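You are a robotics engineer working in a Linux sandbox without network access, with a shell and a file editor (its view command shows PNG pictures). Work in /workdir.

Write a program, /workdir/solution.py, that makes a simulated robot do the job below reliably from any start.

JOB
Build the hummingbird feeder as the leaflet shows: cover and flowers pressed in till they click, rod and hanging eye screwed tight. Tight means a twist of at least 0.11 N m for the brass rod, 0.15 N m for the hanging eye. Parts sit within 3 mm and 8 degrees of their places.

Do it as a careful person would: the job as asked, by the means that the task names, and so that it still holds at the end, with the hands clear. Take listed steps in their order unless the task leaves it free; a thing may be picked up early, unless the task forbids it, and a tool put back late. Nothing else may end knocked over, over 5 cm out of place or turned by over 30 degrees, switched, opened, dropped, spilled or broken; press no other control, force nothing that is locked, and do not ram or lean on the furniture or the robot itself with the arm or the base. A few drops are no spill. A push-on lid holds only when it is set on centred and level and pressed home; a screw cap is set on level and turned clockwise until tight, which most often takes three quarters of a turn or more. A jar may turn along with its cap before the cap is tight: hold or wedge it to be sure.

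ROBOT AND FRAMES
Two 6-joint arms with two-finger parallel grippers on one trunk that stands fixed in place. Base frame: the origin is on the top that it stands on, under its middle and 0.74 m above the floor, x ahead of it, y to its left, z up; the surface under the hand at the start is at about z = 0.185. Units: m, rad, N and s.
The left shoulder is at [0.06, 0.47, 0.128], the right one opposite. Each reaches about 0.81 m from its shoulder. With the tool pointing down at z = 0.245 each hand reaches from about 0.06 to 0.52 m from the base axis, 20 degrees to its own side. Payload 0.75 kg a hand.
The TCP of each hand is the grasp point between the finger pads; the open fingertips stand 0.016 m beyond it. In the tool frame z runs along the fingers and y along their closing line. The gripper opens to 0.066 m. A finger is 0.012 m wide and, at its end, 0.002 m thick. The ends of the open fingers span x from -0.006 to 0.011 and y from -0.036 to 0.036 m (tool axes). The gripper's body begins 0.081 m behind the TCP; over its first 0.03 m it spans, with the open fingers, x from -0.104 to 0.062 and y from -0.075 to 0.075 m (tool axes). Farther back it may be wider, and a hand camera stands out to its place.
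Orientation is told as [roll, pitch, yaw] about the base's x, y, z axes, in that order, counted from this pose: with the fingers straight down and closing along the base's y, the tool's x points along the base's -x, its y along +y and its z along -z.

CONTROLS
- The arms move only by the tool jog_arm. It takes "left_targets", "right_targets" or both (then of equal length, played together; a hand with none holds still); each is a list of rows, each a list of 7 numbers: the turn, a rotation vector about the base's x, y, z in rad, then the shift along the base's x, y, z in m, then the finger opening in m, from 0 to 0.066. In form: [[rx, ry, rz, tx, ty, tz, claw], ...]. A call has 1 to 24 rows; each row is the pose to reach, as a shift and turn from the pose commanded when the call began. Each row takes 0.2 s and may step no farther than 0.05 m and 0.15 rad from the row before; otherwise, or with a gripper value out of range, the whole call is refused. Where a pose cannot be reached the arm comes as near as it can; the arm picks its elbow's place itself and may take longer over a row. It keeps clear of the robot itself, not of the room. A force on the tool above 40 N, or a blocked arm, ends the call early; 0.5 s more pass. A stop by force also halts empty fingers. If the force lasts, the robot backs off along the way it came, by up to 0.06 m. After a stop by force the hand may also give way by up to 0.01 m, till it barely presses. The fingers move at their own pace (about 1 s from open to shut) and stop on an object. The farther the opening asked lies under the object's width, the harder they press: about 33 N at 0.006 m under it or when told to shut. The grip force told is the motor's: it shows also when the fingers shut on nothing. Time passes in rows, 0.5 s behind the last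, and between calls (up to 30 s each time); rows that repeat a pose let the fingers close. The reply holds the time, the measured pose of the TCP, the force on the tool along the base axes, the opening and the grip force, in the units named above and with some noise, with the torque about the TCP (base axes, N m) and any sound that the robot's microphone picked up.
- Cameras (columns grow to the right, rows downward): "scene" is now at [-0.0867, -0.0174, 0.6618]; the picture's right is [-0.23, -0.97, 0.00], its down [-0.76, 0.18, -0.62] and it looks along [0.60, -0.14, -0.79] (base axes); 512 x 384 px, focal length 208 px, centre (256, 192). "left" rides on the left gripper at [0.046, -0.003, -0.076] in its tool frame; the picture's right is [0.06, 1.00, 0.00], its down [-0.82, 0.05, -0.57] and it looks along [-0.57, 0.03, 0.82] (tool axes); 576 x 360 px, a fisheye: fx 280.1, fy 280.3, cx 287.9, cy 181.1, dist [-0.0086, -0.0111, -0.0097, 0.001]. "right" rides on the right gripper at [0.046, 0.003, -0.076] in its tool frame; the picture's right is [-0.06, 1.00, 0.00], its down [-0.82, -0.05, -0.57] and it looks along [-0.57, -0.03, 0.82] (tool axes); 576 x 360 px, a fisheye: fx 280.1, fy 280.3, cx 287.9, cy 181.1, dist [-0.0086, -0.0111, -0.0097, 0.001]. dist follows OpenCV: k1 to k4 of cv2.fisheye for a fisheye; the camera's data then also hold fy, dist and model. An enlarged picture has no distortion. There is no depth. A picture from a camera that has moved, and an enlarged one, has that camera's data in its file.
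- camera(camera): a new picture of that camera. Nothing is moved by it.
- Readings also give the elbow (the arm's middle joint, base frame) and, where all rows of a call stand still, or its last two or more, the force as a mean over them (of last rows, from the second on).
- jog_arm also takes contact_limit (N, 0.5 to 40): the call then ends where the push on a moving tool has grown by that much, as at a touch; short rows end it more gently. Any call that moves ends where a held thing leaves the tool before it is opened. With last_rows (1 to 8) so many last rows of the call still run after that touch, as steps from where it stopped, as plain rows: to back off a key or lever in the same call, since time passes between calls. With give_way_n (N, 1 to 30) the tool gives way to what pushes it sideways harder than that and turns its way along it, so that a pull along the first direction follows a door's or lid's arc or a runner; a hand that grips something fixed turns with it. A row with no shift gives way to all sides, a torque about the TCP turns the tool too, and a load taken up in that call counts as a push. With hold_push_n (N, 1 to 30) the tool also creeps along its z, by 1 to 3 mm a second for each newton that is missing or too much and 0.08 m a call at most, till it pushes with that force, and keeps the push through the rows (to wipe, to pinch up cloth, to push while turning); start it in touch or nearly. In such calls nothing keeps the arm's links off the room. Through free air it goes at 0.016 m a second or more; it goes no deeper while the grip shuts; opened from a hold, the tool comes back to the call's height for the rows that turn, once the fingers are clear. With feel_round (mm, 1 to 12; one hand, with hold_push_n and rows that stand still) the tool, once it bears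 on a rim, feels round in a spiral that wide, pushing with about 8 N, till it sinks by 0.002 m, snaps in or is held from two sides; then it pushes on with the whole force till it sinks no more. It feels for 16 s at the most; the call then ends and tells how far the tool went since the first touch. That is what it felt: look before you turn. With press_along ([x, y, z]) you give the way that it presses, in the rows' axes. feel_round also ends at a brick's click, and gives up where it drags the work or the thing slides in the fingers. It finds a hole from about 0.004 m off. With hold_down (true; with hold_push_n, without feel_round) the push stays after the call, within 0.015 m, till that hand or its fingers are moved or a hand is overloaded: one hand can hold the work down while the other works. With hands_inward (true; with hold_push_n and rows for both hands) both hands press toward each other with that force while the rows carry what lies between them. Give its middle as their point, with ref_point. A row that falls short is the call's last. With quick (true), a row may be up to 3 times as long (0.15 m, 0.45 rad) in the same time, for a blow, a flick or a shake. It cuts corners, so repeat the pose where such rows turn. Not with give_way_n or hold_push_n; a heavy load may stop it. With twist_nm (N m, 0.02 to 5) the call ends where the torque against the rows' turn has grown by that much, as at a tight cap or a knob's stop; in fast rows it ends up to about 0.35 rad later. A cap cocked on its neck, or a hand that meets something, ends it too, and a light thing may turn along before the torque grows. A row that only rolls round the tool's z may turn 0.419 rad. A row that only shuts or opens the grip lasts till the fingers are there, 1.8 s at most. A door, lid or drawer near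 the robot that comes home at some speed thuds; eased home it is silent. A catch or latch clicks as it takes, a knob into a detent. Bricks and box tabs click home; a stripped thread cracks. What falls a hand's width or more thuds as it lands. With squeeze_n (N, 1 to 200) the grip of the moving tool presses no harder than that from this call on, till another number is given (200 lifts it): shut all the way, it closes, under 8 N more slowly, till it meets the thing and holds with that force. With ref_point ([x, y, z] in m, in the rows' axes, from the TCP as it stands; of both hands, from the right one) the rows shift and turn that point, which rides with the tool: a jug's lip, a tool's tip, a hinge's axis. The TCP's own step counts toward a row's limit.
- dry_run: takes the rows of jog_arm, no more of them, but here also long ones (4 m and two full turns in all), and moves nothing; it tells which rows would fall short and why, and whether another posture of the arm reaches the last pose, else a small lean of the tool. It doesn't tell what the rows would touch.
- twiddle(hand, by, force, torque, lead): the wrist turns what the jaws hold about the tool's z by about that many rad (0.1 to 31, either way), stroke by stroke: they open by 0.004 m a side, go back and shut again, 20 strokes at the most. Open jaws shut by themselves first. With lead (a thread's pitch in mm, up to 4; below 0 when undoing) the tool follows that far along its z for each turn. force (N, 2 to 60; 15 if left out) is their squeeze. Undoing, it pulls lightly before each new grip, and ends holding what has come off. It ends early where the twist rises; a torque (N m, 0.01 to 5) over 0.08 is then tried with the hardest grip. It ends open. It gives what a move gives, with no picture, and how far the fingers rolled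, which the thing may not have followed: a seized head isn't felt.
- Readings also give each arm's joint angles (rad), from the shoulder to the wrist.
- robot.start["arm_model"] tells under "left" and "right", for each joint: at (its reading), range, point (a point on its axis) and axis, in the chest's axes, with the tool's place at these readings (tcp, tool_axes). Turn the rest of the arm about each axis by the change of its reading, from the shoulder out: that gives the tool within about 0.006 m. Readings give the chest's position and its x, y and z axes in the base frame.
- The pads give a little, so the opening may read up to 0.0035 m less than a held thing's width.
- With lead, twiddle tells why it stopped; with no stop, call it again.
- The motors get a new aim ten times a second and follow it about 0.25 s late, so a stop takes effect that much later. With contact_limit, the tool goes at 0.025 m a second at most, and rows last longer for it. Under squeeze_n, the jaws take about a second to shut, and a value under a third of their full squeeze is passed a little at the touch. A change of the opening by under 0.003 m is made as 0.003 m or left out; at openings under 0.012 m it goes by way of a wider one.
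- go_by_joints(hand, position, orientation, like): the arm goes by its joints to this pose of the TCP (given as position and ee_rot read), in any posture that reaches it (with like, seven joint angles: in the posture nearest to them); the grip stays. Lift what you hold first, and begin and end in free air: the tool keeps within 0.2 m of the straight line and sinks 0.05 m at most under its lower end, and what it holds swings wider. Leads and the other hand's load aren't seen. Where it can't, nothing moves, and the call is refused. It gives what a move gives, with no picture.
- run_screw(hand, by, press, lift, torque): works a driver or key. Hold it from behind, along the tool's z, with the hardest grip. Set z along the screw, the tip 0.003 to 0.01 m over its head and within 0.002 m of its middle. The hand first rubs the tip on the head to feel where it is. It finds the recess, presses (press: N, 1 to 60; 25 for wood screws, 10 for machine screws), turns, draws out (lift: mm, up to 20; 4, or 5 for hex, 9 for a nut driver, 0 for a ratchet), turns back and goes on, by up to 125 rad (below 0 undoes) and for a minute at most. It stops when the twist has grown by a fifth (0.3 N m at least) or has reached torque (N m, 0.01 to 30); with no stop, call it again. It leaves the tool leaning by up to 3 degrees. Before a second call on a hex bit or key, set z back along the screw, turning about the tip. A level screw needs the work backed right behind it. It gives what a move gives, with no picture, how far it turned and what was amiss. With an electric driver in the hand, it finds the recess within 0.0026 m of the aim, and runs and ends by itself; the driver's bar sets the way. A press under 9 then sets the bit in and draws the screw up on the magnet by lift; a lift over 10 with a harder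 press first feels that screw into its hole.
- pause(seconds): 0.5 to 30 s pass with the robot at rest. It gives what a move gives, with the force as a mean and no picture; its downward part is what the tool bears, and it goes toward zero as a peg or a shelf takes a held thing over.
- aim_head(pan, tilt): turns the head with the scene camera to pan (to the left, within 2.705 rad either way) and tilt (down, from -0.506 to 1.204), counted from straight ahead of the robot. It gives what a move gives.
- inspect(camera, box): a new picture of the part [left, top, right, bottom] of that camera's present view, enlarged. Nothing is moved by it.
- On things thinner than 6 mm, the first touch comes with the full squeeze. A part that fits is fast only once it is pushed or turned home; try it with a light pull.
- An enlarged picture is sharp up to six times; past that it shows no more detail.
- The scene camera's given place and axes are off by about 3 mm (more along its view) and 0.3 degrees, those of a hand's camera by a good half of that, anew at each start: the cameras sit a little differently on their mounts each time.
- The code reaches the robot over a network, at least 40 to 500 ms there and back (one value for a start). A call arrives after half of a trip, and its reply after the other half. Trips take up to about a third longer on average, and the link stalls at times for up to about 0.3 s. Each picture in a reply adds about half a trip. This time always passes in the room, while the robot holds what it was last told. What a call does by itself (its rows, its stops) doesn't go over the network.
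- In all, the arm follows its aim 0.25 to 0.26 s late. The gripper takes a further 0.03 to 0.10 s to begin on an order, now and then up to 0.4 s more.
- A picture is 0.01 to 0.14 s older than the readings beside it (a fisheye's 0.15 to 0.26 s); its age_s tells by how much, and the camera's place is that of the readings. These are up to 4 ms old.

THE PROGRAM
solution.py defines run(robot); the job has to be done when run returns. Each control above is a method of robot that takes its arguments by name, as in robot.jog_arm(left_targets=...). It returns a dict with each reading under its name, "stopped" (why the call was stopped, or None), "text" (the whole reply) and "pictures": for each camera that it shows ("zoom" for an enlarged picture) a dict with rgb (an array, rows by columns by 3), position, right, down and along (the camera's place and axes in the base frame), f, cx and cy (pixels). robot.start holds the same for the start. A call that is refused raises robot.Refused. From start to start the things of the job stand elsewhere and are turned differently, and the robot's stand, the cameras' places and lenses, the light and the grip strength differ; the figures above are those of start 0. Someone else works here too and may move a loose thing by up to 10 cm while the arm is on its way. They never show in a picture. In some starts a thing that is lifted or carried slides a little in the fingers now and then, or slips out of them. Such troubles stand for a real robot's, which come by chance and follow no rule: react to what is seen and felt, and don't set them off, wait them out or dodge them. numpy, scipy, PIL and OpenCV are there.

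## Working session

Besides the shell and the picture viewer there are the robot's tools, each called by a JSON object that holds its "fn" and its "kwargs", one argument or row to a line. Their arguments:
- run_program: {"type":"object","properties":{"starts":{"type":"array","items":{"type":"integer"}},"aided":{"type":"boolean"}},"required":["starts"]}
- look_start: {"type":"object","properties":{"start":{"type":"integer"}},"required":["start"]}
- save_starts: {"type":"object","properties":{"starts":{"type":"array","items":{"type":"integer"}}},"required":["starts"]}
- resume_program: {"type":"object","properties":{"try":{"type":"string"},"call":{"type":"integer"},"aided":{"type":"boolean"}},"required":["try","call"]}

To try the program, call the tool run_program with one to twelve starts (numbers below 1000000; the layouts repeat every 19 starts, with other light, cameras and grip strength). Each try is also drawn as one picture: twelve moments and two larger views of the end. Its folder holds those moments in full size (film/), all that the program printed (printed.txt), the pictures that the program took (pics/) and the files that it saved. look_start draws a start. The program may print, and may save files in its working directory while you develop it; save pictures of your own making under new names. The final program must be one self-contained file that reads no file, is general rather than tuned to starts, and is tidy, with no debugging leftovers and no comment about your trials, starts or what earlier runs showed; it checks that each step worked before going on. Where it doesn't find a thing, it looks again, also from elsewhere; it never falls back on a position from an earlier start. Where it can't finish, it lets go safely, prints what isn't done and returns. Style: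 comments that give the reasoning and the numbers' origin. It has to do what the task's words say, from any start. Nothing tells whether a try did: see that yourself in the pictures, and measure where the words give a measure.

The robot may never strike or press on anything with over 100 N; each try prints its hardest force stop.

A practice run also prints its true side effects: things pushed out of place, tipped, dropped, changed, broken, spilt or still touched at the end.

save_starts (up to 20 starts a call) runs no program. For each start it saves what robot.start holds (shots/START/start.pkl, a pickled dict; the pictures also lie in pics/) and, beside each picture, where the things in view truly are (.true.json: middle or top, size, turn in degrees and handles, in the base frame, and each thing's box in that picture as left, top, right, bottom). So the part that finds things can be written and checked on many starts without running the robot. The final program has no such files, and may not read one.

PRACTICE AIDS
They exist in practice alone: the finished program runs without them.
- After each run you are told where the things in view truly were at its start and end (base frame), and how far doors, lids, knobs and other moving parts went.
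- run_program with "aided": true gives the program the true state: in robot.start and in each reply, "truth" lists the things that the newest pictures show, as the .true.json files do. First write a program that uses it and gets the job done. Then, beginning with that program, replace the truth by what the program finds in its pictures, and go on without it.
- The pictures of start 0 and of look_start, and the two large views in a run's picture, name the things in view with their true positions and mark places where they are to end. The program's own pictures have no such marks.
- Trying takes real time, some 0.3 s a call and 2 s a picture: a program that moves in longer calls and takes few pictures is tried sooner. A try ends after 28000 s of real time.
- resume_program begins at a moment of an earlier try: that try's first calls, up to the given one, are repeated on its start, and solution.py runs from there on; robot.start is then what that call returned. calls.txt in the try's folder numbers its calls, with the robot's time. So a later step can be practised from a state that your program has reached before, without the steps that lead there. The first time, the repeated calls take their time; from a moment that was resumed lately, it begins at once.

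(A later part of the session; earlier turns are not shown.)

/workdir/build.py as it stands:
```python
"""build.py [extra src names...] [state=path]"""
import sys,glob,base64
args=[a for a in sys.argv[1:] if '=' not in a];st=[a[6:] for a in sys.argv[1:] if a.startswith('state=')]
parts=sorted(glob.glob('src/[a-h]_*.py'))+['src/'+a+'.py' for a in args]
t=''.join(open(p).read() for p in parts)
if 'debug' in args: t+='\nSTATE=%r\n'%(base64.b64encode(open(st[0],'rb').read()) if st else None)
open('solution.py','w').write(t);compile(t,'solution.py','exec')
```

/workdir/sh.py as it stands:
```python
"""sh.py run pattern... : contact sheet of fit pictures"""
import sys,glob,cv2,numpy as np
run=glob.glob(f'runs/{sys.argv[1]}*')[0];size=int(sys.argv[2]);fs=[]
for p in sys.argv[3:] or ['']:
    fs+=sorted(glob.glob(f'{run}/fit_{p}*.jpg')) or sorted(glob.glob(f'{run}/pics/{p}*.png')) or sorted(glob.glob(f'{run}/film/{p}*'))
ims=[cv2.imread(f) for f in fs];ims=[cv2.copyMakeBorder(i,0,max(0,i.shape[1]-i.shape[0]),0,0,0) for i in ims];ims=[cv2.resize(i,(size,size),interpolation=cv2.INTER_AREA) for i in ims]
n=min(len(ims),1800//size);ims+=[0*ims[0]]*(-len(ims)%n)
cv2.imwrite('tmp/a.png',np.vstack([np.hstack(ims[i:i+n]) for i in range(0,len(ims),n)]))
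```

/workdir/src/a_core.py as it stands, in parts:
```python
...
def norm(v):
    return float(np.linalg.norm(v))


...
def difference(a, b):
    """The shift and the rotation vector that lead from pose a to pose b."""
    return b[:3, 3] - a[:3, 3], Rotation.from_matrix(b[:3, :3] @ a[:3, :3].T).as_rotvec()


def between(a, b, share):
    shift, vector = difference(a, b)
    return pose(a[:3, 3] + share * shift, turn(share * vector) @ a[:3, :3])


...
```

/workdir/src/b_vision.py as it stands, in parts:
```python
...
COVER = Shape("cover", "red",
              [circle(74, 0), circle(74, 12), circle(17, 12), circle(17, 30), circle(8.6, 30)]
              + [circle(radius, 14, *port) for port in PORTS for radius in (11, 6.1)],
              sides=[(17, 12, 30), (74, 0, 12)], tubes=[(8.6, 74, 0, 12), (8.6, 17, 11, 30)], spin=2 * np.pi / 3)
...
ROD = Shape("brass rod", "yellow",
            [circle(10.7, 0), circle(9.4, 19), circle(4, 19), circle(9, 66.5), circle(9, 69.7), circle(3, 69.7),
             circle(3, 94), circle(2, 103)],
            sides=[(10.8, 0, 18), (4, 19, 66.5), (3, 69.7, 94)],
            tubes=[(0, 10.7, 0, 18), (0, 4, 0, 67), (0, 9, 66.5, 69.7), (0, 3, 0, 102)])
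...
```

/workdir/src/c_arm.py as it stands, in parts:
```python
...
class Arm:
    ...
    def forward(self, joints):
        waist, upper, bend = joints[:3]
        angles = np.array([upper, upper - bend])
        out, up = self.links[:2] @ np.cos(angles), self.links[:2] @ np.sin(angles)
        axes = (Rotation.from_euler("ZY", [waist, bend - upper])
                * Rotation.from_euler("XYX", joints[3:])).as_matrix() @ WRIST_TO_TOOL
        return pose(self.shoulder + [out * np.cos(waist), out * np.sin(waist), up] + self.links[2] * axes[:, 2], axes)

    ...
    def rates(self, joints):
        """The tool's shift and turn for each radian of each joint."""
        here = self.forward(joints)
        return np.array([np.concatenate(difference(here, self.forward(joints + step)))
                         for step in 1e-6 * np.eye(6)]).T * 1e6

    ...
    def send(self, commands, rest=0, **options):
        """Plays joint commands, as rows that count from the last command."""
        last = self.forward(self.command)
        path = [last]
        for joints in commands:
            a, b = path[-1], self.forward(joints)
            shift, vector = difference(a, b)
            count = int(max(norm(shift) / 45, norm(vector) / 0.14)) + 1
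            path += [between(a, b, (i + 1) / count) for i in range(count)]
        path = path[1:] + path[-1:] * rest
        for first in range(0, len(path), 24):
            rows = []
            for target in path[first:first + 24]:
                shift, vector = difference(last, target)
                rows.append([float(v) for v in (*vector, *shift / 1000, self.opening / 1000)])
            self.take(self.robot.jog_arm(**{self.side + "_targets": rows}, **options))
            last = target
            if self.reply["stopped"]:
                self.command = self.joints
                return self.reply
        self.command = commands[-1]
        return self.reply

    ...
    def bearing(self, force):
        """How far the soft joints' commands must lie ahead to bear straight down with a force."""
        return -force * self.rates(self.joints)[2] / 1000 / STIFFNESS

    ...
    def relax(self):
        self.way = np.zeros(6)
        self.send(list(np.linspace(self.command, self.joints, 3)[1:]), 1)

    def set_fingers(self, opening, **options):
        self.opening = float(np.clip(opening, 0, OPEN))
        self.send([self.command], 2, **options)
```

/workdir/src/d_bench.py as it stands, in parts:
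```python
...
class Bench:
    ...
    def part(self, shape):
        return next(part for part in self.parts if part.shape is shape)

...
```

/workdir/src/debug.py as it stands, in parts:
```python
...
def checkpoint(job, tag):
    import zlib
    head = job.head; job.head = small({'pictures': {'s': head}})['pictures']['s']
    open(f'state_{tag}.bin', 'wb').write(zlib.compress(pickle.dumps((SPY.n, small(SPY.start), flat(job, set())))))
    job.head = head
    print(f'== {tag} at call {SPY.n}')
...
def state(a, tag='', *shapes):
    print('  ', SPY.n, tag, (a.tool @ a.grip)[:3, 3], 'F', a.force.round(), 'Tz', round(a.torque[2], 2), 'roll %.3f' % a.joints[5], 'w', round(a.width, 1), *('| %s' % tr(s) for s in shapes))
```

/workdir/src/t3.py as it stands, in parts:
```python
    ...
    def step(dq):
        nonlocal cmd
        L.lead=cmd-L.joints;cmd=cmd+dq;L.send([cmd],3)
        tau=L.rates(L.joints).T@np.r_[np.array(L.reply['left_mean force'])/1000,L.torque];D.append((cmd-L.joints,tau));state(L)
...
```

{"fn": "resume_program", "kwargs": {
  "try": "runs/019_start0",
  "call": 196,
  "aided": true
}}

```text
start 0: the program ran to its end; ended at 347 s after 36 calls; force stops 0; side effects: hum rod is still touched; picture: runs/020_start0/film.png
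truly, at the start (base frame, m): nectar basin middle [0.46, -0.089, 0.033], turned -67.0 degrees; perch ring middle [0.421, -0.327, 0.02], turned 91.0 degrees; ant moat cup middle [0.585, -0.264, 0.018], turned 91.0 degrees; feeder cover middle [0.431, 0.142, 0.02], turned 90.0 degrees; flower port middle [0.591, 0.084, 0.019], turned 90.0 degrees; flower port middle [0.591, 0.144, 0.019], turned 90.0 degrees; flower port middle [0.624, 0.245, 0.017], turned -80.0 degrees; brass rod middle [0.589, -0.336, 0.057], turned 91.0 degrees; hanging eye middle [0.59, -0.396, 0.029], turned 91.0 degrees; breakfast plate middle [0.255, -0.83, 0.196], turned 180.0 degrees; berry bowl middle [0.295, -1.035, 0.208], turned 180.0 degrees
truly, at the end (base frame, m): nectar basin middle [0.424, -0.327, 0.037], turned -79.0 degrees; perch ring middle [0.423, -0.327, 0.026], turned 110.0 degrees; ant moat cup middle [0.585, -0.264, 0.018], turned 91.0 degrees; feeder cover middle [0.424, -0.327, 0.048], turned 49.0 degrees; flower port middle [0.46, -0.358, 0.049], turned 94.0 degrees; flower port middle [0.433, -0.28, 0.049], turned 94.0 degrees; flower port middle [0.378, -0.342, 0.049], turned -102.0 degrees; brass rod middle [0.424, -0.327, 0.12], turned -67.0 degrees; hanging eye middle [0.59, -0.396, 0.029], turned 91.0 degrees; perch tray middle [0.471, -0.326, 0.007], turned 91.0 degrees; feeder leaflet middle [0.18, -0.06, 0.133], turned 90.0 degrees; flower tray middle [0.471, 0.143, 0.009], turned 90.0 degrees
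 [-3. -0.  3.] Tz 0.02 roll -0.016 w 20.9 | 589 -336 6 y90.0 t0
 [207] check_grip brass rod by right m0.81 s0.71 at [ 586.7 -335.7   26.5] moved [-0.2 -0.5  0.5] [-0.1  0.2  0. ]
   207 up [ 586.7 -335.7   26.5] F [ -2.  -0. -11.] Tz -0.03 roll -0.014 w 20.9 | 589 -336 28 y90.0 t0
[[-1.  -0.3 -0.  -0. ]
 [-0.3  1.  -0.   0.2]
 [ 0.  -0.  -1.  24.7]
 [ 0.   0.   0.   1. ]]
 [210] check_grip brass rod by right m0.68 s0.65 at [ 419.5 -327.3   96.3] moved [ 0.1  0.  -0. ] [-0.  0. -0.]
 [210] bring cover by right m0.91 s0.38 at [ 420.2 -328.9   33.6] moved [-0.3 -0.3 -0.1] [ 0.   0.  -2.9]
   216 entry [ 420.3 -328.5   75.5] F [-6. -2.  0.] Tz -0.01 roll 0.157 w 20.9 | 423 -327 76 y88.0 t0 | 423 -328 33 y48.0 t0
== entry at call 217
   218 8 [ 420.3 -329.7   72.8] F [16.  7. -1.] Tz 0.01 roll 0.152 w 20.9 | 423 -328 72 y88.0 t0 | 423 -328 33 y48.0 t0
   219 6 [ 419.6 -329.8   69.5] F [-1. -2. 12.] Tz 0.06 roll 0.155 w 20.9 | 423 -328 70 y86.0 t0 | 423 -328 33 y49.0 t0
   220 4 [ 420.  -329.7   69.4] F [-21. -10.   8.] Tz -0.02 roll 0.160 w 20.9 | 423 -328 70 y86.0 t0 | 423 -328 33 y49.0 t0
   221 2 [ 421.1 -329.4   67.8] F [ 2. -1. 23.] Tz 0.02 roll 0.153 w 20.9 | 423 -328 70 y86.0 t0 | 423 -328 33 y49.0 t0
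   222 bear [ 421.3 -329.2   67.6] F [-4. -3. 21.] Tz 0.14 roll 0.152 w 20.9 | 424 -328 70 y86.0 t0 | 424 -328 33 y49.0 t0
== rest at call 222
   223 turn [ 421.4 -329.1   67.5] F [-2. -3. 20.] Tz 0.21 roll 0.444 w 20.9 | 424 -328 70 y70.0 t0 | 424 -328 33 y49.0 t0
   224 turn [ 421.5 -329.    67.4] F [-0. -3. 22.] Tz 0.23 roll 0.747 w 20.9 | 424 -328 70 y53.0 t0 | 424 -328 33 y49.0 t0
   225 turn [ 421.5 -328.9   67.4] F [-4. -6. 21.] Tz 0.13 roll 1.062 w 20.9 | 424 -327 70 y35.0 t0 | 424 -327 33 y49.0 t0
   226 turn [ 421.5 -328.8   67.4] F [-9. -7. 19.] Tz 0.11 roll 1.359 w 20.9 | 424 -327 70 y18.0 t0 | 424 -327 33 y49.0 t0
   227 turn [ 421.5 -328.7   67.3] F [-5. -5. 17.] Tz 0.11 roll 1.656 w 20.9 | 424 -327 70 y1.0 t0 | 424 -327 33 y49.0 t0
   228 turn [ 421.4 -328.6   67.2] F [-5. -4. 17.] Tz 0.1 roll 1.961 w 20.9 | 424 -327 68 y-16.0 t0 | 424 -327 33 y49.0 t0
   229 turn [ 421.2 -328.5   67. ] F [-10.  -6.  14.] Tz 0.04 roll 2.261 w 20.9 | 424 -327 68 y-33.0 t0 | 424 -327 33 y49.0 t0
   230 turn [ 421.1 -328.5   67. ] F [-7. -6. 16.] Tz 0.03 roll 2.565 w 20.9 | 424 -327 68 y-51.0 t0 | 424 -327 33 y49.0 t0
   231 turn [ 420.9 -328.3   66.9] F [-2. -2. 19.] Tz 0.18 roll 2.855 w 20.9 | 424 -327 68 y-67.0 t0 | 424 -327 33 y49.0 t0
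== turned at call 232
```

```bash
cd /workdir && ls runs/020_start0/pics; python3 sh.py 020 560 207 210 $(ls runs/020_start0/pics | grep png | tail -2 | cut -c1-3); grep -A3 -E '"(brass rod)"' -m1 /dev/null; python3 - <<'E'
import pickle
L=pickle.load(open('runs/020_start0/log.pkl','rb'))
print([t for t in L[-1][3]['truth'] if 'rod' in t['name']])
E
```

```text
236_zoom.json
236_zoom.png
238_zoom.json
238_zoom.png
248_zoom.json
248_zoom.png
251_zoom.json
251_zoom.png
259_zoom.json
259_zoom.png
275_zoom.json
275_zoom.png
[{'name': 'brass rod', 'centre': [0.424, -0.327, 0.12], 'size': [0.022, 0.022, 0.103], 'yaw': -67.0, 'tilt': 0, 'foot_top_z': [0.069, 0.172]}]
```

View /workdir/tmp/a.png

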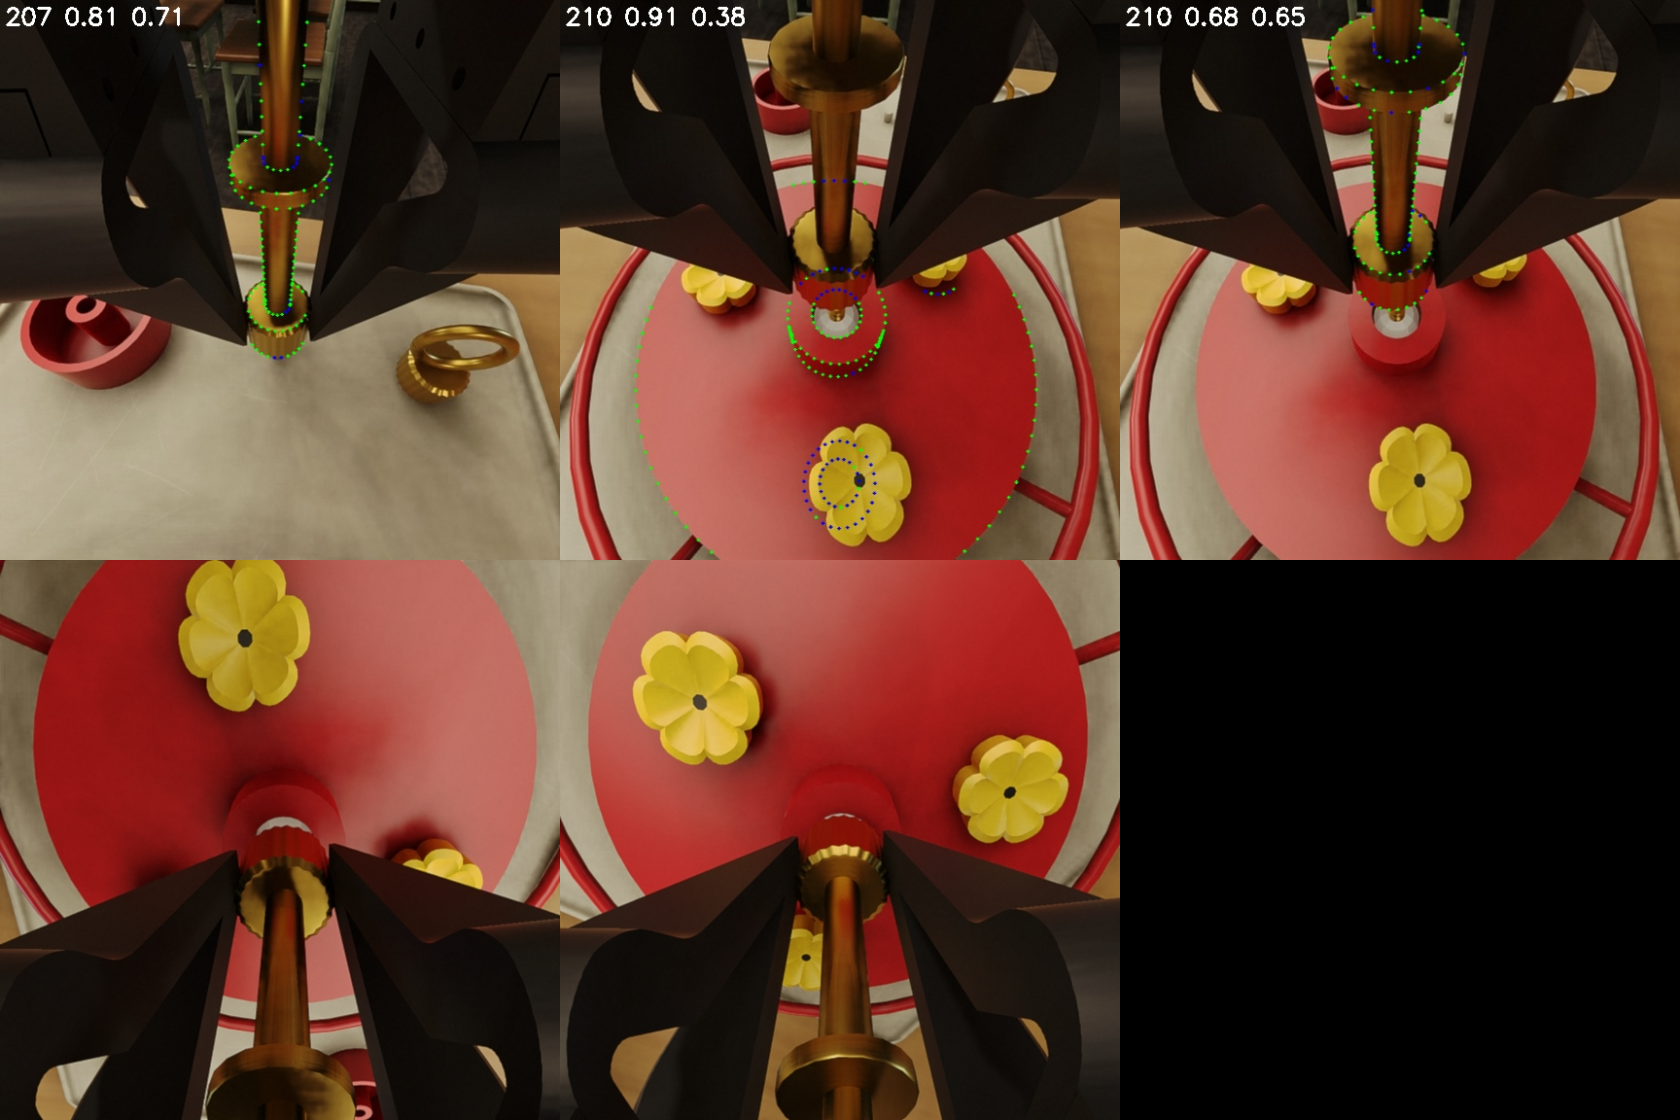

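```bash
cd /workdir && cat > src/t7.py <<'E'

def test(B):
    R,L=B.right,B.left;cover=B.part(COVER);rod=B.part(ROD);E=np.eye(6)[5]
    total=2.7
    for k in range(7):
        R.relax();R.set_fingers(30);state(R,'open',ROD,COVER)
        R.send([R.command*(1-E)-2.75*E],1)
        R.set_fingers(0);R.send([R.command+R.bearing(12)],2);state(R,'shut',ROD,COVER)
        checkpoint(B,'s%d'%k)
        for i in range(5):
            r0=R.joints[5]
            R.send([R.command+E*1.1+R.bearing(2)],1,twist_nm=0.25);total+=R.joints[5]-r0
            state(R,'turn %.2f'%(total/2/np.pi),ROD,COVER)
            if R.reply['stopped']: break
        if R.reply['stopped']: break
    checkpoint(B,'end')
E
python3 build.py debug t7 state=runs/020_start0/state_turned.bin
```

```text
(no output)
```

{"fn": "resume_program", "kwargs": {
  "try": "runs/020_start0",
  "call": 232,
  "aided": true
}}

```text
start 0: the program ran to its end; ended at 444 s after 71 calls; force stops 1, the hardest at 40 N; side effects: hum rod is still touched; picture: runs/021_start0/film.png
truly, at the start (base frame, m): nectar basin middle [0.46, -0.089, 0.033], turned -67.0 degrees; perch ring middle [0.421, -0.327, 0.02], turned 91.0 degrees; ant moat cup middle [0.585, -0.264, 0.018], turned 91.0 degrees; feeder cover middle [0.431, 0.142, 0.02], turned 90.0 degrees; flower port middle [0.591, 0.084, 0.019], turned 90.0 degrees; flower port middle [0.591, 0.144, 0.019], turned 90.0 degrees; flower port middle [0.624, 0.245, 0.017], turned -80.0 degrees; brass rod middle [0.589, -0.336, 0.057], turned 91.0 degrees; hanging eye middle [0.59, -0.396, 0.029], turned 91.0 degrees; breakfast plate middle [0.255, -0.83, 0.196], turned 180.0 degrees; berry bowl middle [0.295, -1.035, 0.208], turned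 180.0 degrees
truly, at the end (base frame, m): nectar basin middle [0.431, -0.345, 0.04], turned -79.0 degrees; perch ring middle [0.431, -0.344, 0.028], turned 112.0 degrees; ant moat cup middle [0.585, -0.266, 0.018], turned 91.0 degrees; feeder cover middle [0.431, -0.346, 0.05], turned 48.0 degrees; flower port middle [0.467, -0.378, 0.05], turned 93.0 degrees; flower port middle [0.441, -0.299, 0.053], turned 93.0 degrees; flower port middle [0.385, -0.361, 0.051], turned -103.0 degrees; brass rod middle [0.431, -0.348, 0.122], turned -90.0 degrees; hanging eye middle [0.59, -0.398, 0.029], turned 91.0 degrees; perch tray middle [0.471, -0.328, 0.007], turned 91.0 degrees; feeder leaflet middle [0.18, -0.06, 0.133], turned 90.0 degrees; flower tray middle [0.471, 0.143, 0.009], turned 90.0 degrees
oint 6 at its end (1 is at the shoulder); short by 0.004 m and 0.07 rad)', 'stops so far: 1, the hardest at 40 N']
   [295] jog_arm None ['stops so far: 1, the hardest at 40 N']
   295 open [ 427.4 -340.9   66.5] F [ 9. 13. 28.] Tz 0.19 roll 3.064 w 30.2 | 430 -343 70 y-90.0 t1 | 430 -343 34 y49.0 t0
   [296] jog_arm None ['right hand out of reach, approached as far as the arm can: row 1 (row 1: joint 6 at its end (1 is at the shoulder); short by 0.001 m and 0.105 rad)', 'stops so far: 1, the hardest at 40 N']
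   [297] jog_arm None ['stops so far: 1, the hardest at 40 N']
   [298] jog_arm None ['stops so far: 1, the hardest at 40 N']
   298 shut [ 428.5 -344.9   67.1] F [ 5. 11. 38.] Tz 0.01 roll 3.061 w 21.3 | 430 -346 70 y-90.0 t1 | 430 -345 34 y49.0 t1
== s6 at call 298
   [299] jog_arm None ['right hand out of reach, approached as far as the arm can: row 1 (row 1: joint 6 at its end (1 is at the shoulder); short by 0.001 m and 0.14 rad)', 'stops so far: 1, the hardest at 40 N']
   299 turn 1.22 [ 428.5 -345.1   67.9] F [2. 2. 4.] Tz -0.04 roll 3.063 w 21.4 | 430 -346 70 y-90.0 t1 | 430 -345 35 y49.0 t1
   [300] jog_arm None ['right hand out of reach, approached as far as the arm can: row 1 (row 1: joint 6 at its end (1 is at the shoulder); short by 0.001 m and 0.14 rad)', 'stops so far: 1, the hardest at 40 N']
   300 turn 1.22 [ 428.6 -345.1   67.9] F [6. 4. 5.] Tz 0.11 roll 3.061 w 21.4 | 430 -346 70 y-90.0 t1 | 430 -345 35 y49.0 t1
   [301] jog_arm None ['right hand out of reach, approached as far as the arm can: row 1 (row 1: joint 6 at its end (1 is at the shoulder); short by 0.001 m and 0.14 rad)', 'stops so far: 1, the hardest at 40 N']
   301 turn 1.22 [ 429.6 -345.2   68.4] F [7. 4. 8.] Tz 0.08 roll 3.063 w 21.3 | 431 -347 70 y-90.0 t2 | 431 -345 35 y48.0 t2
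   [302] jog_arm None ['right hand out of reach, approached as far as the arm can: row 1 (row 1: joint 6 at its end (1 is at the shoulder); short by 0.001 m and 0.14 rad)', 'stops so far: 1, the hardest at 40 N']
   302 turn 1.22 [ 429.7 -345.5   68.6] F [2. 3. 5.] Tz -0.02 roll 3.062 w 21.4 | 431 -347 70 y-90.0 t2 | 431 -345 35 y48.0 t2
   [303] jog_arm None ['right hand out of reach, approached as far as the arm can: row 1 (row 1: joint 6 at its end (1 is at the shoulder); short by 0.001 m and 0.14 rad)', 'stops so far: 1, the hardest at 40 N']
   303 turn 1.22 [ 430.  -345.8   68.5] F [5. 4. 6.] Tz 0.12 roll 3.061 w 21.3 | 431 -348 70 y-90.0 t2 | 431 -346 35 y48.0 t2
== end at call 303
```

```bash
cd /workdir && cat runs/021_start0/printed.txt | head -50
```

```text
   234 open [ 421.6 -328.5   67.5] F [-8. -6.  4.] Tz -0.05 roll 2.870 w 29.8 | 424 -326 68 y-68.0 t0 | 424 -326 33 y49.0 t0
   [235] jog_arm None ['right hand out of reach, approached as far as the arm can: row 2 (row 2: joint 6 at its end (1 is at the shoulder); short by 0.001 m and 0.07 rad)']
   237 shut [ 421.1 -327.6   67.1] F [-5. -4. 12.] Tz 0.03 roll 3.059 w 20.9 | 424 -326 68 y-79.0 t0 | 424 -326 33 y49.0 t0
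== s0 at call 237
   [238] jog_arm None ['right hand out of reach, approached as far as the arm can: row 1 (row 1: joint 6 at its end (1 is at the shoulder); short by 0.001 m and 0.14 rad)']
   238 turn 0.43 [ 421.1 -327.5   67.1] F [-4. -4. 16.] Tz 0.08 roll 3.060 w 20.9 | 424 -326 68 y-79.0 t0 | 424 -326 33 y49.0 t0
   [239] jog_arm None ['right hand out of reach, approached as far as the arm can: row 1 (row 1: joint 6 at its end (1 is at the shoulder); short by 0.001 m and 0.14 rad)']
   239 turn 0.43 [ 421.1 -327.5   67.1] F [-9. -3. 13.] Tz 0.13 roll 3.059 w 20.9 | 424 -326 68 y-79.0 t0 | 424 -326 33 y49.0 t0
   [240] jog_arm None ['right hand out of reach, approached as far as the arm can: row 1 (row 1: joint 6 at its end (1 is at the shoulder); short by 0.001 m and 0.14 rad)']
   240 turn 0.43 [ 421.2 -327.5   67.1] F [-7. -1. 13.] Tz 0.06 roll 3.059 w 20.9 | 424 -326 68 y-79.0 t0 | 424 -326 33 y49.0 t0
   [241] jog_arm None ['right hand out of reach, approached as far as the arm can: row 1 (row 1: joint 6 at its end (1 is at the shoulder); short by 0.001 m and 0.14 rad)']
   241 turn 0.43 [ 421.2 -327.5   67. ] F [-11.  -1.  12.] Tz 0.13 roll 3.059 w 20.9 | 424 -326 68 y-79.0 t0 | 424 -326 33 y49.0 t0
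   [242] jog_arm None ['right hand out of reach, approached as far as the arm can: row 1 (row 1: joint 6 at its end (1 is at the shoulder); short by 0.001 m and 0.14 rad)']
   242 turn 0.43 [ 421.3 -327.5   67. ] F [-10.  -1.  13.] Tz 0.08 roll 3.061 w 20.9 | 424 -326 68 y-79.0 t0 | 424 -326 33 y49.0 t0
   [243] jog_arm None ['right hand out of reach, approached as far as the arm can: row 1 (row 1: joint 6 at its end (1 is at the shoulder); short by 0.004 m and 0.07 rad)']
   244 open [ 420.8 -326.2   66.7] F [-9.  1. 13.] Tz 0.06 roll 3.060 w 29.8 | 424 -326 68 y-79.0 t0 | 424 -326 33 y49.0 t0
   [245] jog_arm None ['right hand out of reach, approached as far as the arm can: row 1 (row 1: joint 6 at its end (1 is at the shoulder); short by 0.001 m and 0.105 rad)']
   247 shut [ 422.1 -329.1   67.7] F [-4.  4. 24.] Tz -0.06 roll 3.061 w 20.9 | 425 -328 70 y-80.0 t1 | 425 -327 34 y48.0 t1
== s1 at call 247
   [248] jog_arm None ['right hand out of reach, approached as far as the arm can: row 1 (row 1: joint 6 at its end (1 is at the shoulder); short by 0.001 m and 0.14 rad)']
   248 turn 0.43 [ 422.1 -329.2   67.7] F [-4.  4. 25.] Tz 0.03 roll 3.062 w 20.9 | 425 -328 70 y-80.0 t1 | 425 -327 34 y48.0 t1
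   [249] jog_arm None ['right hand out of reach, approached as far as the arm can: row 1 (row 1: joint 6 at its end (1 is at the shoulder); short by 0.001 m and 0.14 rad)']
   249 turn 0.43 [ 422.4 -329.3   67.6] F [ 3.  8. 32.] Tz 0.13 roll 3.061 w 20.9 | 425 -329 70 y-80.0 t1 | 425 -327 34 y48.0 t1
   [250] jog_arm None ['right hand out of reach, approached as far as the arm can: row 1 (row 1: joint 6 at its end (1 is at the shoulder); short by 0.001 m and 0.14 rad)']
   250 turn 0.43 [ 422.8 -329.5   67.6] F [ 2.  8. 31.] Tz 0.19 roll 3.062 w 20.9 | 426 -329 70 y-80.0 t1 | 425 -328 34 y48.0 t1
   [251] jog_arm None ['right hand out of reach, approached as far as the arm can: row 1 (row 1: joint 6 at its end (1 is at the shoulder); short by 0.001 m and 0.14 rad)']
   251 turn 0.43 [ 423.1 -329.9   67.8] F [-6.  7. 28.] Tz 0.11 roll 3.062 w 20.9 | 426 -329 70 y-80.0 t1 | 426 -328 34 y48.0 t1
   [252] jog_arm None ['right hand out of reach, approached as far as the arm can: row 1 (row 1: joint 6 at its end (1 is at the shoulder); short by 0.001 m and 0.14 rad)']
   252 turn 0.43 [ 423.2 -330.3   68. ] F [-5.  7. 28.] Tz 0.1 roll 3.059 w 20.9 | 426 -330 70 y-81.0 t1 | 426 -328 35 y48.0 t1
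   [253] jog_arm None ['right hand out of reach, approached as far as the arm can: row 1 (row 1: joint 6 at its end (1 is at the shoulder); short by 0.004 m and 0.07 rad)']
   254 open [ 422.4 -325.1   67.3] F [ 7. 12. 28.] Tz 0.05 roll 3.060 w 30.1 | 426 -329 70 y-81.0 t1 | 426 -328 34 y47.0 t0
   [255] jog_arm None ['right hand out of reach, approached as far as the arm can: row 1 (row 1: joint 6 at its end (1 is at the shoulder); short by 0.001 m and 0.105 rad)']
   [257] jog_arm stopped in row 3 (right hand): the force on the tool passed its limit at 40 N (the readings are from after the stop); the commanded pose is now the measured one ['stops so far: 1, the hardest at 40 N', 'stopped in row 3 (right hand): the force on the tool passed its limit at 40 N (the readings are from after the stop); the commanded pose is now the measured one']
   257 shut [ 425.2 -332.2   69.2] F [2. 1. 3.] Tz -0.07 roll 3.064 w 20.9 | 427 -333 72 y-82.0 t2 | 427 -330 35 y47.0 t2
== s2 at call 257
   [258] jog_arm None ['right hand out of reach, approached as far as the arm can: row 1 (row 1: joint 6 at its end (1 is at the shoulder); short by 0.001 m and 0.14 rad)', 'stops so far: 1, the hardest at 40 N']
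   258 turn 0.43 [ 425.2 -332.5   69.3] F [2. 2. 3.] Tz -0.07 roll 3.063 w 20.9 | 428 -333 72 y-82.0 t2 | 427 -330 35 y47.0 t2
   [259] jog_arm None ['right hand out of reach, approached as far as the arm can: row 1 (row 1: joint 6 at its end (1 is at the shoulder); short by 0.001 m and 0.14 rad)', 'stops so far: 1, the hardest at 40 N']
   259 turn 0.43 [ 426.  -332.4   69.8] F [10.  5.  7.] Tz 0.0 roll 3.062 w 20.9 | 428 -333 72 y-82.0 t2 | 428 -331 36 y47.0 t2
   [260] jog_arm None ['right hand out of reach, approached as far as the arm can: row 1 (row 1: joint 6 at its end (1 is at the shoulder); short by 0.001 m and 0.14 rad)', 'stops so far: 1, the hardest at 40 N']
   260 turn 0.43 [ 425.7 -332.6   69.9] F [-4.  1. -0.] Tz 0.0 roll 3.062 w 20.9 | 428 -333 72 y-82.0 t2 | 428 -331 36 y47.0 t2
   [261] jog_arm None ['right hand out of reach, approached as far as the arm can: row 1 (row 1: joint 6 at its end (1 is at the shoulder); short by 0.001 m and 0.14 rad)', 'stops so far: 1, the hardest at 40 N']
   261 turn 0.43 [ 426.1 -333.3   70.2] F [4. 5. 9.] Tz 0.09 roll 3.062 w 20.9 | 429 -334 72 y-83.0 t3 | 428 -331 36 y47.0 t2
   [262] jog_arm None ['right hand out of reach, approached as far as the arm can: row 1 (row 1: joint 6 at its end (1 is at the shoulder); short by 0.001 m and 0.14 rad)', 'stops so far: 1, the hardest at 40 N']
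   262 turn 0.43 [ 426.3 -333.6   70.3] F [3. 4. 6.] Tz 0.03 roll 3.063 w 20.9 | 429 -335 72 y-83.0 t3 | 428 -331 36 y47.0 t3
   [263] jog_arm None ['stops so far: 1, the hardest at 40 N']
   [264] jog_arm None ['stops so far: 1, the hardest at 40 N']
   [265] jog_arm None ['stops so far: 1, the hardest at 40 N']
   265 open [ 430.3 -336.2   69.1] F [ 8.  3. -4.] Tz 0.01 roll -2.400 w 30.0 | 438 -327 68 y-130.0 t10 | 428 -340 33 y60.0 t0
   [266] jog_arm None ['stops so far: 1, the hardest at 40 N']
```

```bash
cd /workdir && python3 - <<'E'
p='src/c_arm.py';t=open(p).read()
t=t.replace('''        last = self.forward(self.command)
        path = [last]
        for joints in commands:
            a, b = path[-1], self.forward(joints)
            shift, vector = difference(a, b)
            count = int(max(norm(shift) / 45, norm(vector) / 0.14)) + 1
            path += [between(a, b, (i + 1) / count) for i in range(count)]
        path = path[1:] + path[-1:] * rest
''','''        last, path = self.forward(self.command), []
        for a, b in zip([self.command, *commands], commands):
            # A row may step 50 mm and 0.15 rad, or 0.419 rad if it only rolls.
            steps = [self.rates(joints) @ (b - a) for joints in (a, b)]
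            count = max(max(norm(step[:3]) / 45, norm(step[3:]) / (0.135 if any((b - a)[:5]) else 0.4)) for step in steps)
            path += map(self.forward, np.linspace(a, b, int(count) + 2)[1:])
        path += path[-1:] * rest
''')
open(p,'w').write(t)
E
cat > src/t7.py <<'E'

def test(B):
    R,L=B.right,B.left;cover=B.part(COVER);rod=B.part(ROD);E=np.eye(6)[5]
    total=2.7
    for k in range(7):
        R.relax();R.set_fingers(30)
        R.send([R.command*(1-E)-2.75*E],1)
        R.set_fingers(0);R.send([R.joints+R.bearing(12)],2);state(R,'shut',ROD,COVER)
        checkpoint(B,'s%d'%k)
        for i in range(3):
            r0=R.joints[5]
            R.send([R.command+E*1.8+R.bearing(2)],1,twist_nm=0.25);total+=R.joints[5]-r0
            state(R,'turn %.2f'%(total/2/np.pi),ROD,COVER)
            if R.reply['stopped']: break
        if R.reply['stopped'] or abs(R.joints[5]-r0)<1: break
    checkpoint(B,'end')
E
python3 build.py debug t7 state=runs/020_start0/state_turned.bin
```

```text
(no output)
```

{"fn": "resume_program", "kwargs": {
  "try": "runs/020_start0",
  "call": 232,
  "aided": true
}}

```text
start 0: the program ran to its end; ended at 511 s after 56 calls; force stops 0; side effects: hum rod is still touched; picture: runs/022_start0/film.png
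truly, at the start (base frame, m): nectar basin middle [0.46, -0.089, 0.033], turned -67.0 degrees; perch ring middle [0.421, -0.327, 0.02], turned 91.0 degrees; ant moat cup middle [0.585, -0.264, 0.018], turned 91.0 degrees; feeder cover middle [0.431, 0.142, 0.02], turned 90.0 degrees; flower port middle [0.591, 0.084, 0.019], turned 90.0 degrees; flower port middle [0.591, 0.144, 0.019], turned 90.0 degrees; flower port middle [0.624, 0.245, 0.017], turned -80.0 degrees; brass rod middle [0.589, -0.336, 0.057], turned 91.0 degrees; hanging eye middle [0.59, -0.396, 0.029], turned 91.0 degrees; breakfast plate middle [0.255, -0.83, 0.196], turned 180.0 degrees; berry bowl middle [0.295, -1.035, 0.208], turned 180.0 degrees
truly, at the end (base frame, m): nectar basin middle [0.428, -0.288, 0.045], turned -72.0 degrees; perch ring middle [0.427, -0.287, 0.033], turned 117.0 degrees; ant moat cup middle [0.585, -0.262, 0.018], turned 91.0 degrees; feeder cover middle [0.429, -0.288, 0.055], turned 56.0 degrees; flower port middle [0.469, -0.314, 0.052], turned 101.0 degrees; flower port middle [0.432, -0.24, 0.055], turned 101.0 degrees; flower port middle [0.386, -0.309, 0.06], turned -95.0 degrees; brass rod middle [0.436, -0.287, 0.125], turned -109.0 degrees; hanging eye middle [0.59, -0.394, 0.029], turned 91.0 degrees; perch tray middle [0.471, -0.323, 0.007], turned 91.0 degrees; feeder leaflet middle [0.18, -0.06, 0.133], turned 90.0 degrees; flower tray middle [0.471, 0.143, 0.009], turned 90.0 degrees
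 ] F [10.  2. 24.] Tz 0.24 roll -0.948 w 21.1 | 427 -312 72 y-172.0 t3 | 428 -315 36 y51.0 t3
   255 turn 2.72 [ 427.2 -314.7   69.1] F [11.  3. 22.] Tz 0.05 roll 0.871 w 20.9 | 431 -312 70 y80.0 t2 | 429 -314 36 y51.0 t2
   256 turn 3.01 [ 425.3 -314.6   68.5] F [-8. -2. 13.] Tz 0.11 roll 2.669 w 20.9 | 429 -312 70 y-23.0 t2 | 428 -314 35 y49.0 t2
   261 shut [ 425.1 -315.4   67.1] F [-14.  -7.  11.] Tz 0.02 roll -2.730 w 21.4 | 430 -313 70 y-86.0 t0 | 430 -313 33 y51.0 t0
== s3 at call 261
   262 turn 3.29 [ 426.3 -309.5   70.3] F [-2. -2. 21.] Tz 0.14 roll -0.946 w 21.4 | 428 -306 72 y172.0 t3 | 429 -311 37 y51.0 t3
   263 turn 3.58 [ 427.2 -314.5   66.2] F [ 2. -2. 17.] Tz 0.16 roll 0.865 w 20.9 | 431 -313 68 y79.0 t0 | 431 -313 33 y51.0 t0
   264 turn 3.86 [ 424.8 -310.    70.9] F [-8. -4. 21.] Tz 0.2 roll 2.663 w 20.9 | 427 -305 72 y-24.0 t4 | 428 -310 38 y50.0 t4
   269 shut [ 424.  -306.7   68.3] F [-15. -10.  11.] Tz 0.04 roll -2.733 w 21.4 | 430 -304 68 y125.0 t0 | 430 -305 34 y62.0 t0
== s4 at call 269
   270 turn 4.15 [ 424.9 -301.1   70.8] F [10.  0. 25.] Tz 0.16 roll -0.954 w 21.6 | 427 -299 72 y23.0 t3 | 428 -303 37 y62.0 t3
   271 turn 4.44 [ 426.  -305.3   66.9] F [ 5.  1. 19.] Tz 0.0 roll 0.867 w 20.9 | 430 -303 68 y-70.0 t1 | 430 -304 34 y62.0 t1
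   272 turn 4.72 [ 424.1 -301.1   70.3] F [-1. -1. 22.] Tz 0.04 roll 2.662 w 20.9 | 427 -297 72 y-173.0 t4 | 427 -301 38 y60.0 t4
   277 shut [ 423.2 -297.8   67.7] F [-11.  -7.  11.] Tz 0.0 roll -2.733 w 20.9 | 431 -295 68 y-13.0 t1 | 431 -296 34 y69.0 t0
== s5 at call 277
   278 turn 5.01 [ 424.6 -292.1   70.1] F [ 4.  0. 24.] Tz 0.25 roll -0.955 w 21.1 | 427 -290 72 y-116.0 t4 | 428 -294 38 y67.0 t4
   279 turn 5.30 [ 427.7 -294.5   70.7] F [ 1.  0. 19.] Tz 0.03 roll 0.865 w 20.9 | 432 -290 72 y141.0 t4 | 428 -293 38 y64.0 t4
   280 turn 5.58 [ 424.7 -295.7   69. ] F [-6. -4. 18.] Tz 0.06 roll 2.670 w 20.9 | 431 -291 70 y38.0 t3 | 428 -294 37 y65.0 t3
   285 shut [ 422.6 -291.2   66.5] F [-13.  -7.  11.] Tz 0.01 roll -2.726 w 21.1 | 432 -289 68 y-158.0 t1 | 431 -289 34 y62.0 t1
== s6 at call 285
   286 turn 5.87 [ 424.1 -285.1   70.1] F [ 1. -0. 23.] Tz 0.2 roll -0.954 w 21.3 | 427 -282 72 y98.0 t4 | 428 -287 38 y59.0 t4
   287 turn 6.16 [ 429.5 -283.6   73.9] F [ 5.  2. 26.] Tz 0.02 roll 0.869 w 21.3 | 435 -277 76 y-6.0 t8 | 430 -284 43 y58.0 t8
   288 turn 6.44 [ 428.3 -289.9   71.5] F [-1. -1. 21.] Tz 0.0 roll 2.679 w 21.3 | 436 -287 74 y-109.0 t6 | 429 -288 40 y56.0 t6
== end at call 288
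```

```bash
cd /workdir && head -16 runs/022_start0/printed.txt; python3 - <<'E'
import pickle,numpy as np
L=pickle.load(open('runs/022_start0/log.pkl','rb'))
for e in L[:22]:
    r=e[3];t={x['name']:x for x in r['truth']}
    print(e[0],len(e[2].get('right_targets',[])),r['t'],r['right_position'],r['right_ee_rot'],r['right_gripper_width'],t['brass rod']['centre'],t['brass rod']['yaw'],t['brass rod']['tilt'],t['feeder cover']['centre'])
E
```

```text
   237 shut [ 421.3 -327.2   67.5] F [-12.  -6.  12.] Tz 0.05 roll -2.724 w 20.9 | 424 -324 70 y103.0 t2 | 425 -326 33 y49.0 t0
== s0 at call 237
   238 turn 0.71 [ 422.9 -323.6   68.9] F [ 4. -1. 19.] Tz 0.21 roll -0.944 w 20.9 | 425 -322 70 y0.0 t2 | 426 -324 35 y50.0 t2
   239 turn 1.00 [ 424.6 -324.7   69. ] F [ 6. -1. 23.] Tz 0.08 roll 0.868 w 20.9 | 427 -322 70 y-103.0 t2 | 426 -323 35 y50.0 t2
   240 turn 1.29 [ 422.2 -325.4   67.2] F [-9. -6. 15.] Tz 0.14 roll 2.673 w 20.9 | 425 -323 70 y154.0 t1 | 425 -323 34 y49.0 t1
   245 shut [ 423.5 -324.9   67.7] F [-12.  -6.   9.] Tz 0.0 roll -2.734 w 21.3 | 426 -323 70 y65.0 t0 | 426 -323 33 y50.0 t0
== s1 at call 245
   246 turn 1.57 [ 423.5 -322.4   68.7] F [ 2. -2. 23.] Tz 0.17 roll -0.958 w 20.9 | 426 -319 70 y-30.0 t1 | 427 -320 35 y52.0 t1
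   247 turn 1.86 [ 424.5 -320.1   67.5] F [11.  2. 25.] Tz 0.15 roll 0.858 w 20.9 | 429 -319 70 y-132.0 t1 | 429 -320 34 y53.0 t1
   248 turn 2.15 [ 423.8 -319.8   69.1] F [-7. -4. 18.] Tz 0.13 roll 2.666 w 20.9 | 426 -317 70 y125.0 t2 | 426 -320 36 y51.0 t2
   253 shut [ 423.8 -319.3   67.3] F [-12.  -7.  10.] Tz 0.07 roll -2.726 w 21.3 | 428 -317 68 y-68.0 t0 | 428 -317 33 y50.0 t0
== s2 at call 253
   254 turn 2.43 [ 425.1 -314.    70. ] F [10.  2. 24.] Tz 0.24 roll -0.948 w 21.1 | 427 -312 72 y-172.0 t3 | 428 -315 36 y51.0 t3
   255 turn 2.72 [ 427.2 -314.7   69.1] F [11.  3. 22.] Tz 0.05 roll 0.871 w 20.9 | 431 -312 70 y80.0 t2 | 429 -314 36 y51.0 t2
   256 turn 3.01 [ 425.3 -314.6   68.5] F [-8. -2. 13.] Tz 0.11 roll 2.669 w 20.9 | 429 -312 70 y-23.0 t2 | 428 -314 35 y49.0 t2
   261 shut [ 425.1 -315.4   67.1] F [-14.  -7.  11.] Tz 0.02 roll -2.730 w 21.4 | 430 -313 70 y-86.0 t0 | 430 -313 33 y51.0 t0
233 3 348.0 [0.4219, -0.3244, 0.0924] [-0.032, 0.023, -2.527] 0.0209 [0.424, -0.326, 0.121] -68.0 0 [0.424, -0.326, 0.048]
234 3 349.6 [0.4222, -0.3248, 0.0923] [-0.028, 0.023, -2.524] 0.0298 [0.424, -0.326, 0.121] -68.0 0 [0.424, -0.326, 0.048]
235 16 353.7 [0.4217, -0.3226, 0.0929] [-0.038, -0.005, 3.086] 0.0298 [0.424, -0.325, 0.121] 97.0 2 [0.425, -0.326, 0.048]
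236 3 355.3 [0.4222, -0.3238, 0.0927] [-0.035, -0.005, 3.086] 0.0209 [0.424, -0.325, 0.121] 103.0 1 [0.425, -0.326, 0.048]
237 3 356.6 [0.4221, -0.3236, 0.0924] [-0.024, -0.01, 3.084] 0.0209 [0.424, -0.324, 0.121] 103.0 2 [0.425, -0.326, 0.048]
238 15 362.4 [0.424, -0.3208, 0.0942] [0.026, -0.047, 1.283] 0.0209 [0.425, -0.322, 0.122] 0.0 2 [0.426, -0.324, 0.05]
239 15 366.2 [0.4251, -0.3216, 0.0941] [0.04, 0.017, -0.518] 0.0209 [0.427, -0.322, 0.122] -103.0 2 [0.426, -0.323, 0.05]
240 15 369.9 [0.4229, -0.3219, 0.0922] [-0.022, 0.021, -2.313] 0.0209 [0.425, -0.323, 0.121] 154.0 1 [0.425, -0.323, 0.049]
241 3 371.3 [0.4228, -0.3214, 0.0927] [-0.019, 0.017, -2.323] 0.0209 [0.425, -0.322, 0.121] 153.0 1 [0.425, -0.323, 0.049]
242 3 372.9 [0.423, -0.3233, 0.0921] [-0.012, 0.007, -2.318] 0.03 [0.426, -0.323, 0.12] 153.0 0 [0.425, -0.323, 0.049]
243 15 376.9 [0.4246, -0.3232, 0.0926] [-0.019, -0.01, 3.1] 0.03 [0.426, -0.323, 0.121] 64.0 0 [0.426, -0.323, 0.048]
244 3 378.5 [0.4242, -0.3215, 0.0926] [-0.025, -0.012, 3.105] 0.0213 [0.426, -0.323, 0.121] 65.0 0 [0.426, -0.323, 0.048]
245 3 379.8 [0.4244, -0.3212, 0.0925] [-0.018, -0.016, 3.101] 0.0213 [0.426, -0.323, 0.121] 65.0 0 [0.426, -0.323, 0.048]
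246 15 385.6 [0.4248, -0.3193, 0.0939] [0.035, -0.035, 1.304] 0.0209 [0.426, -0.319, 0.122] -30.0 1 [0.427, -0.32, 0.05]
247 15 389.3 [0.4254, -0.317, 0.0927] [0.033, 0.032, -0.503] 0.0209 [0.429, -0.319, 0.121] -132.0 1 [0.429, -0.32, 0.049]
248 15 393.1 [0.4248, -0.3164, 0.0941] [-0.031, 0.019, -2.301] 0.0209 [0.426, -0.317, 0.122] 125.0 2 [0.426, -0.32, 0.051]
249 3 394.5 [0.4246, -0.3159, 0.0946] [-0.03, 0.014, -2.307] 0.0209 [0.426, -0.316, 0.123] 125.0 2 [0.426, -0.319, 0.051]
250 3 396.0 [0.4248, -0.3183, 0.094] [-0.023, 0.004, -2.309] 0.0298 [0.426, -0.317, 0.122] 125.0 2 [0.426, -0.32, 0.05]
251 15 399.8 [0.4251, -0.3154, 0.0928] [-0.022, -0.024, 3.102] 0.0298 [0.428, -0.318, 0.12] -68.0 0 [0.428, -0.318, 0.048]
252 3 401.4 [0.4253, -0.3155, 0.0927] [-0.025, -0.024, 3.106] 0.0211 [0.428, -0.317, 0.12] -68.0 0 [0.428, -0.318, 0.048]
253 3 402.7 [0.4251, -0.3154, 0.0921] [-0.012, -0.031, 3.105] 0.0213 [0.428, -0.317, 0.12] -68.0 0 [0.428, -0.317, 0.048]
254 15 408.1 [0.4267, -0.3111, 0.0953] [0.044, -0.04, 1.304] 0.0211 [0.427, -0.312, 0.123] -172.0 3 [0.428, -0.315, 0.051]
```

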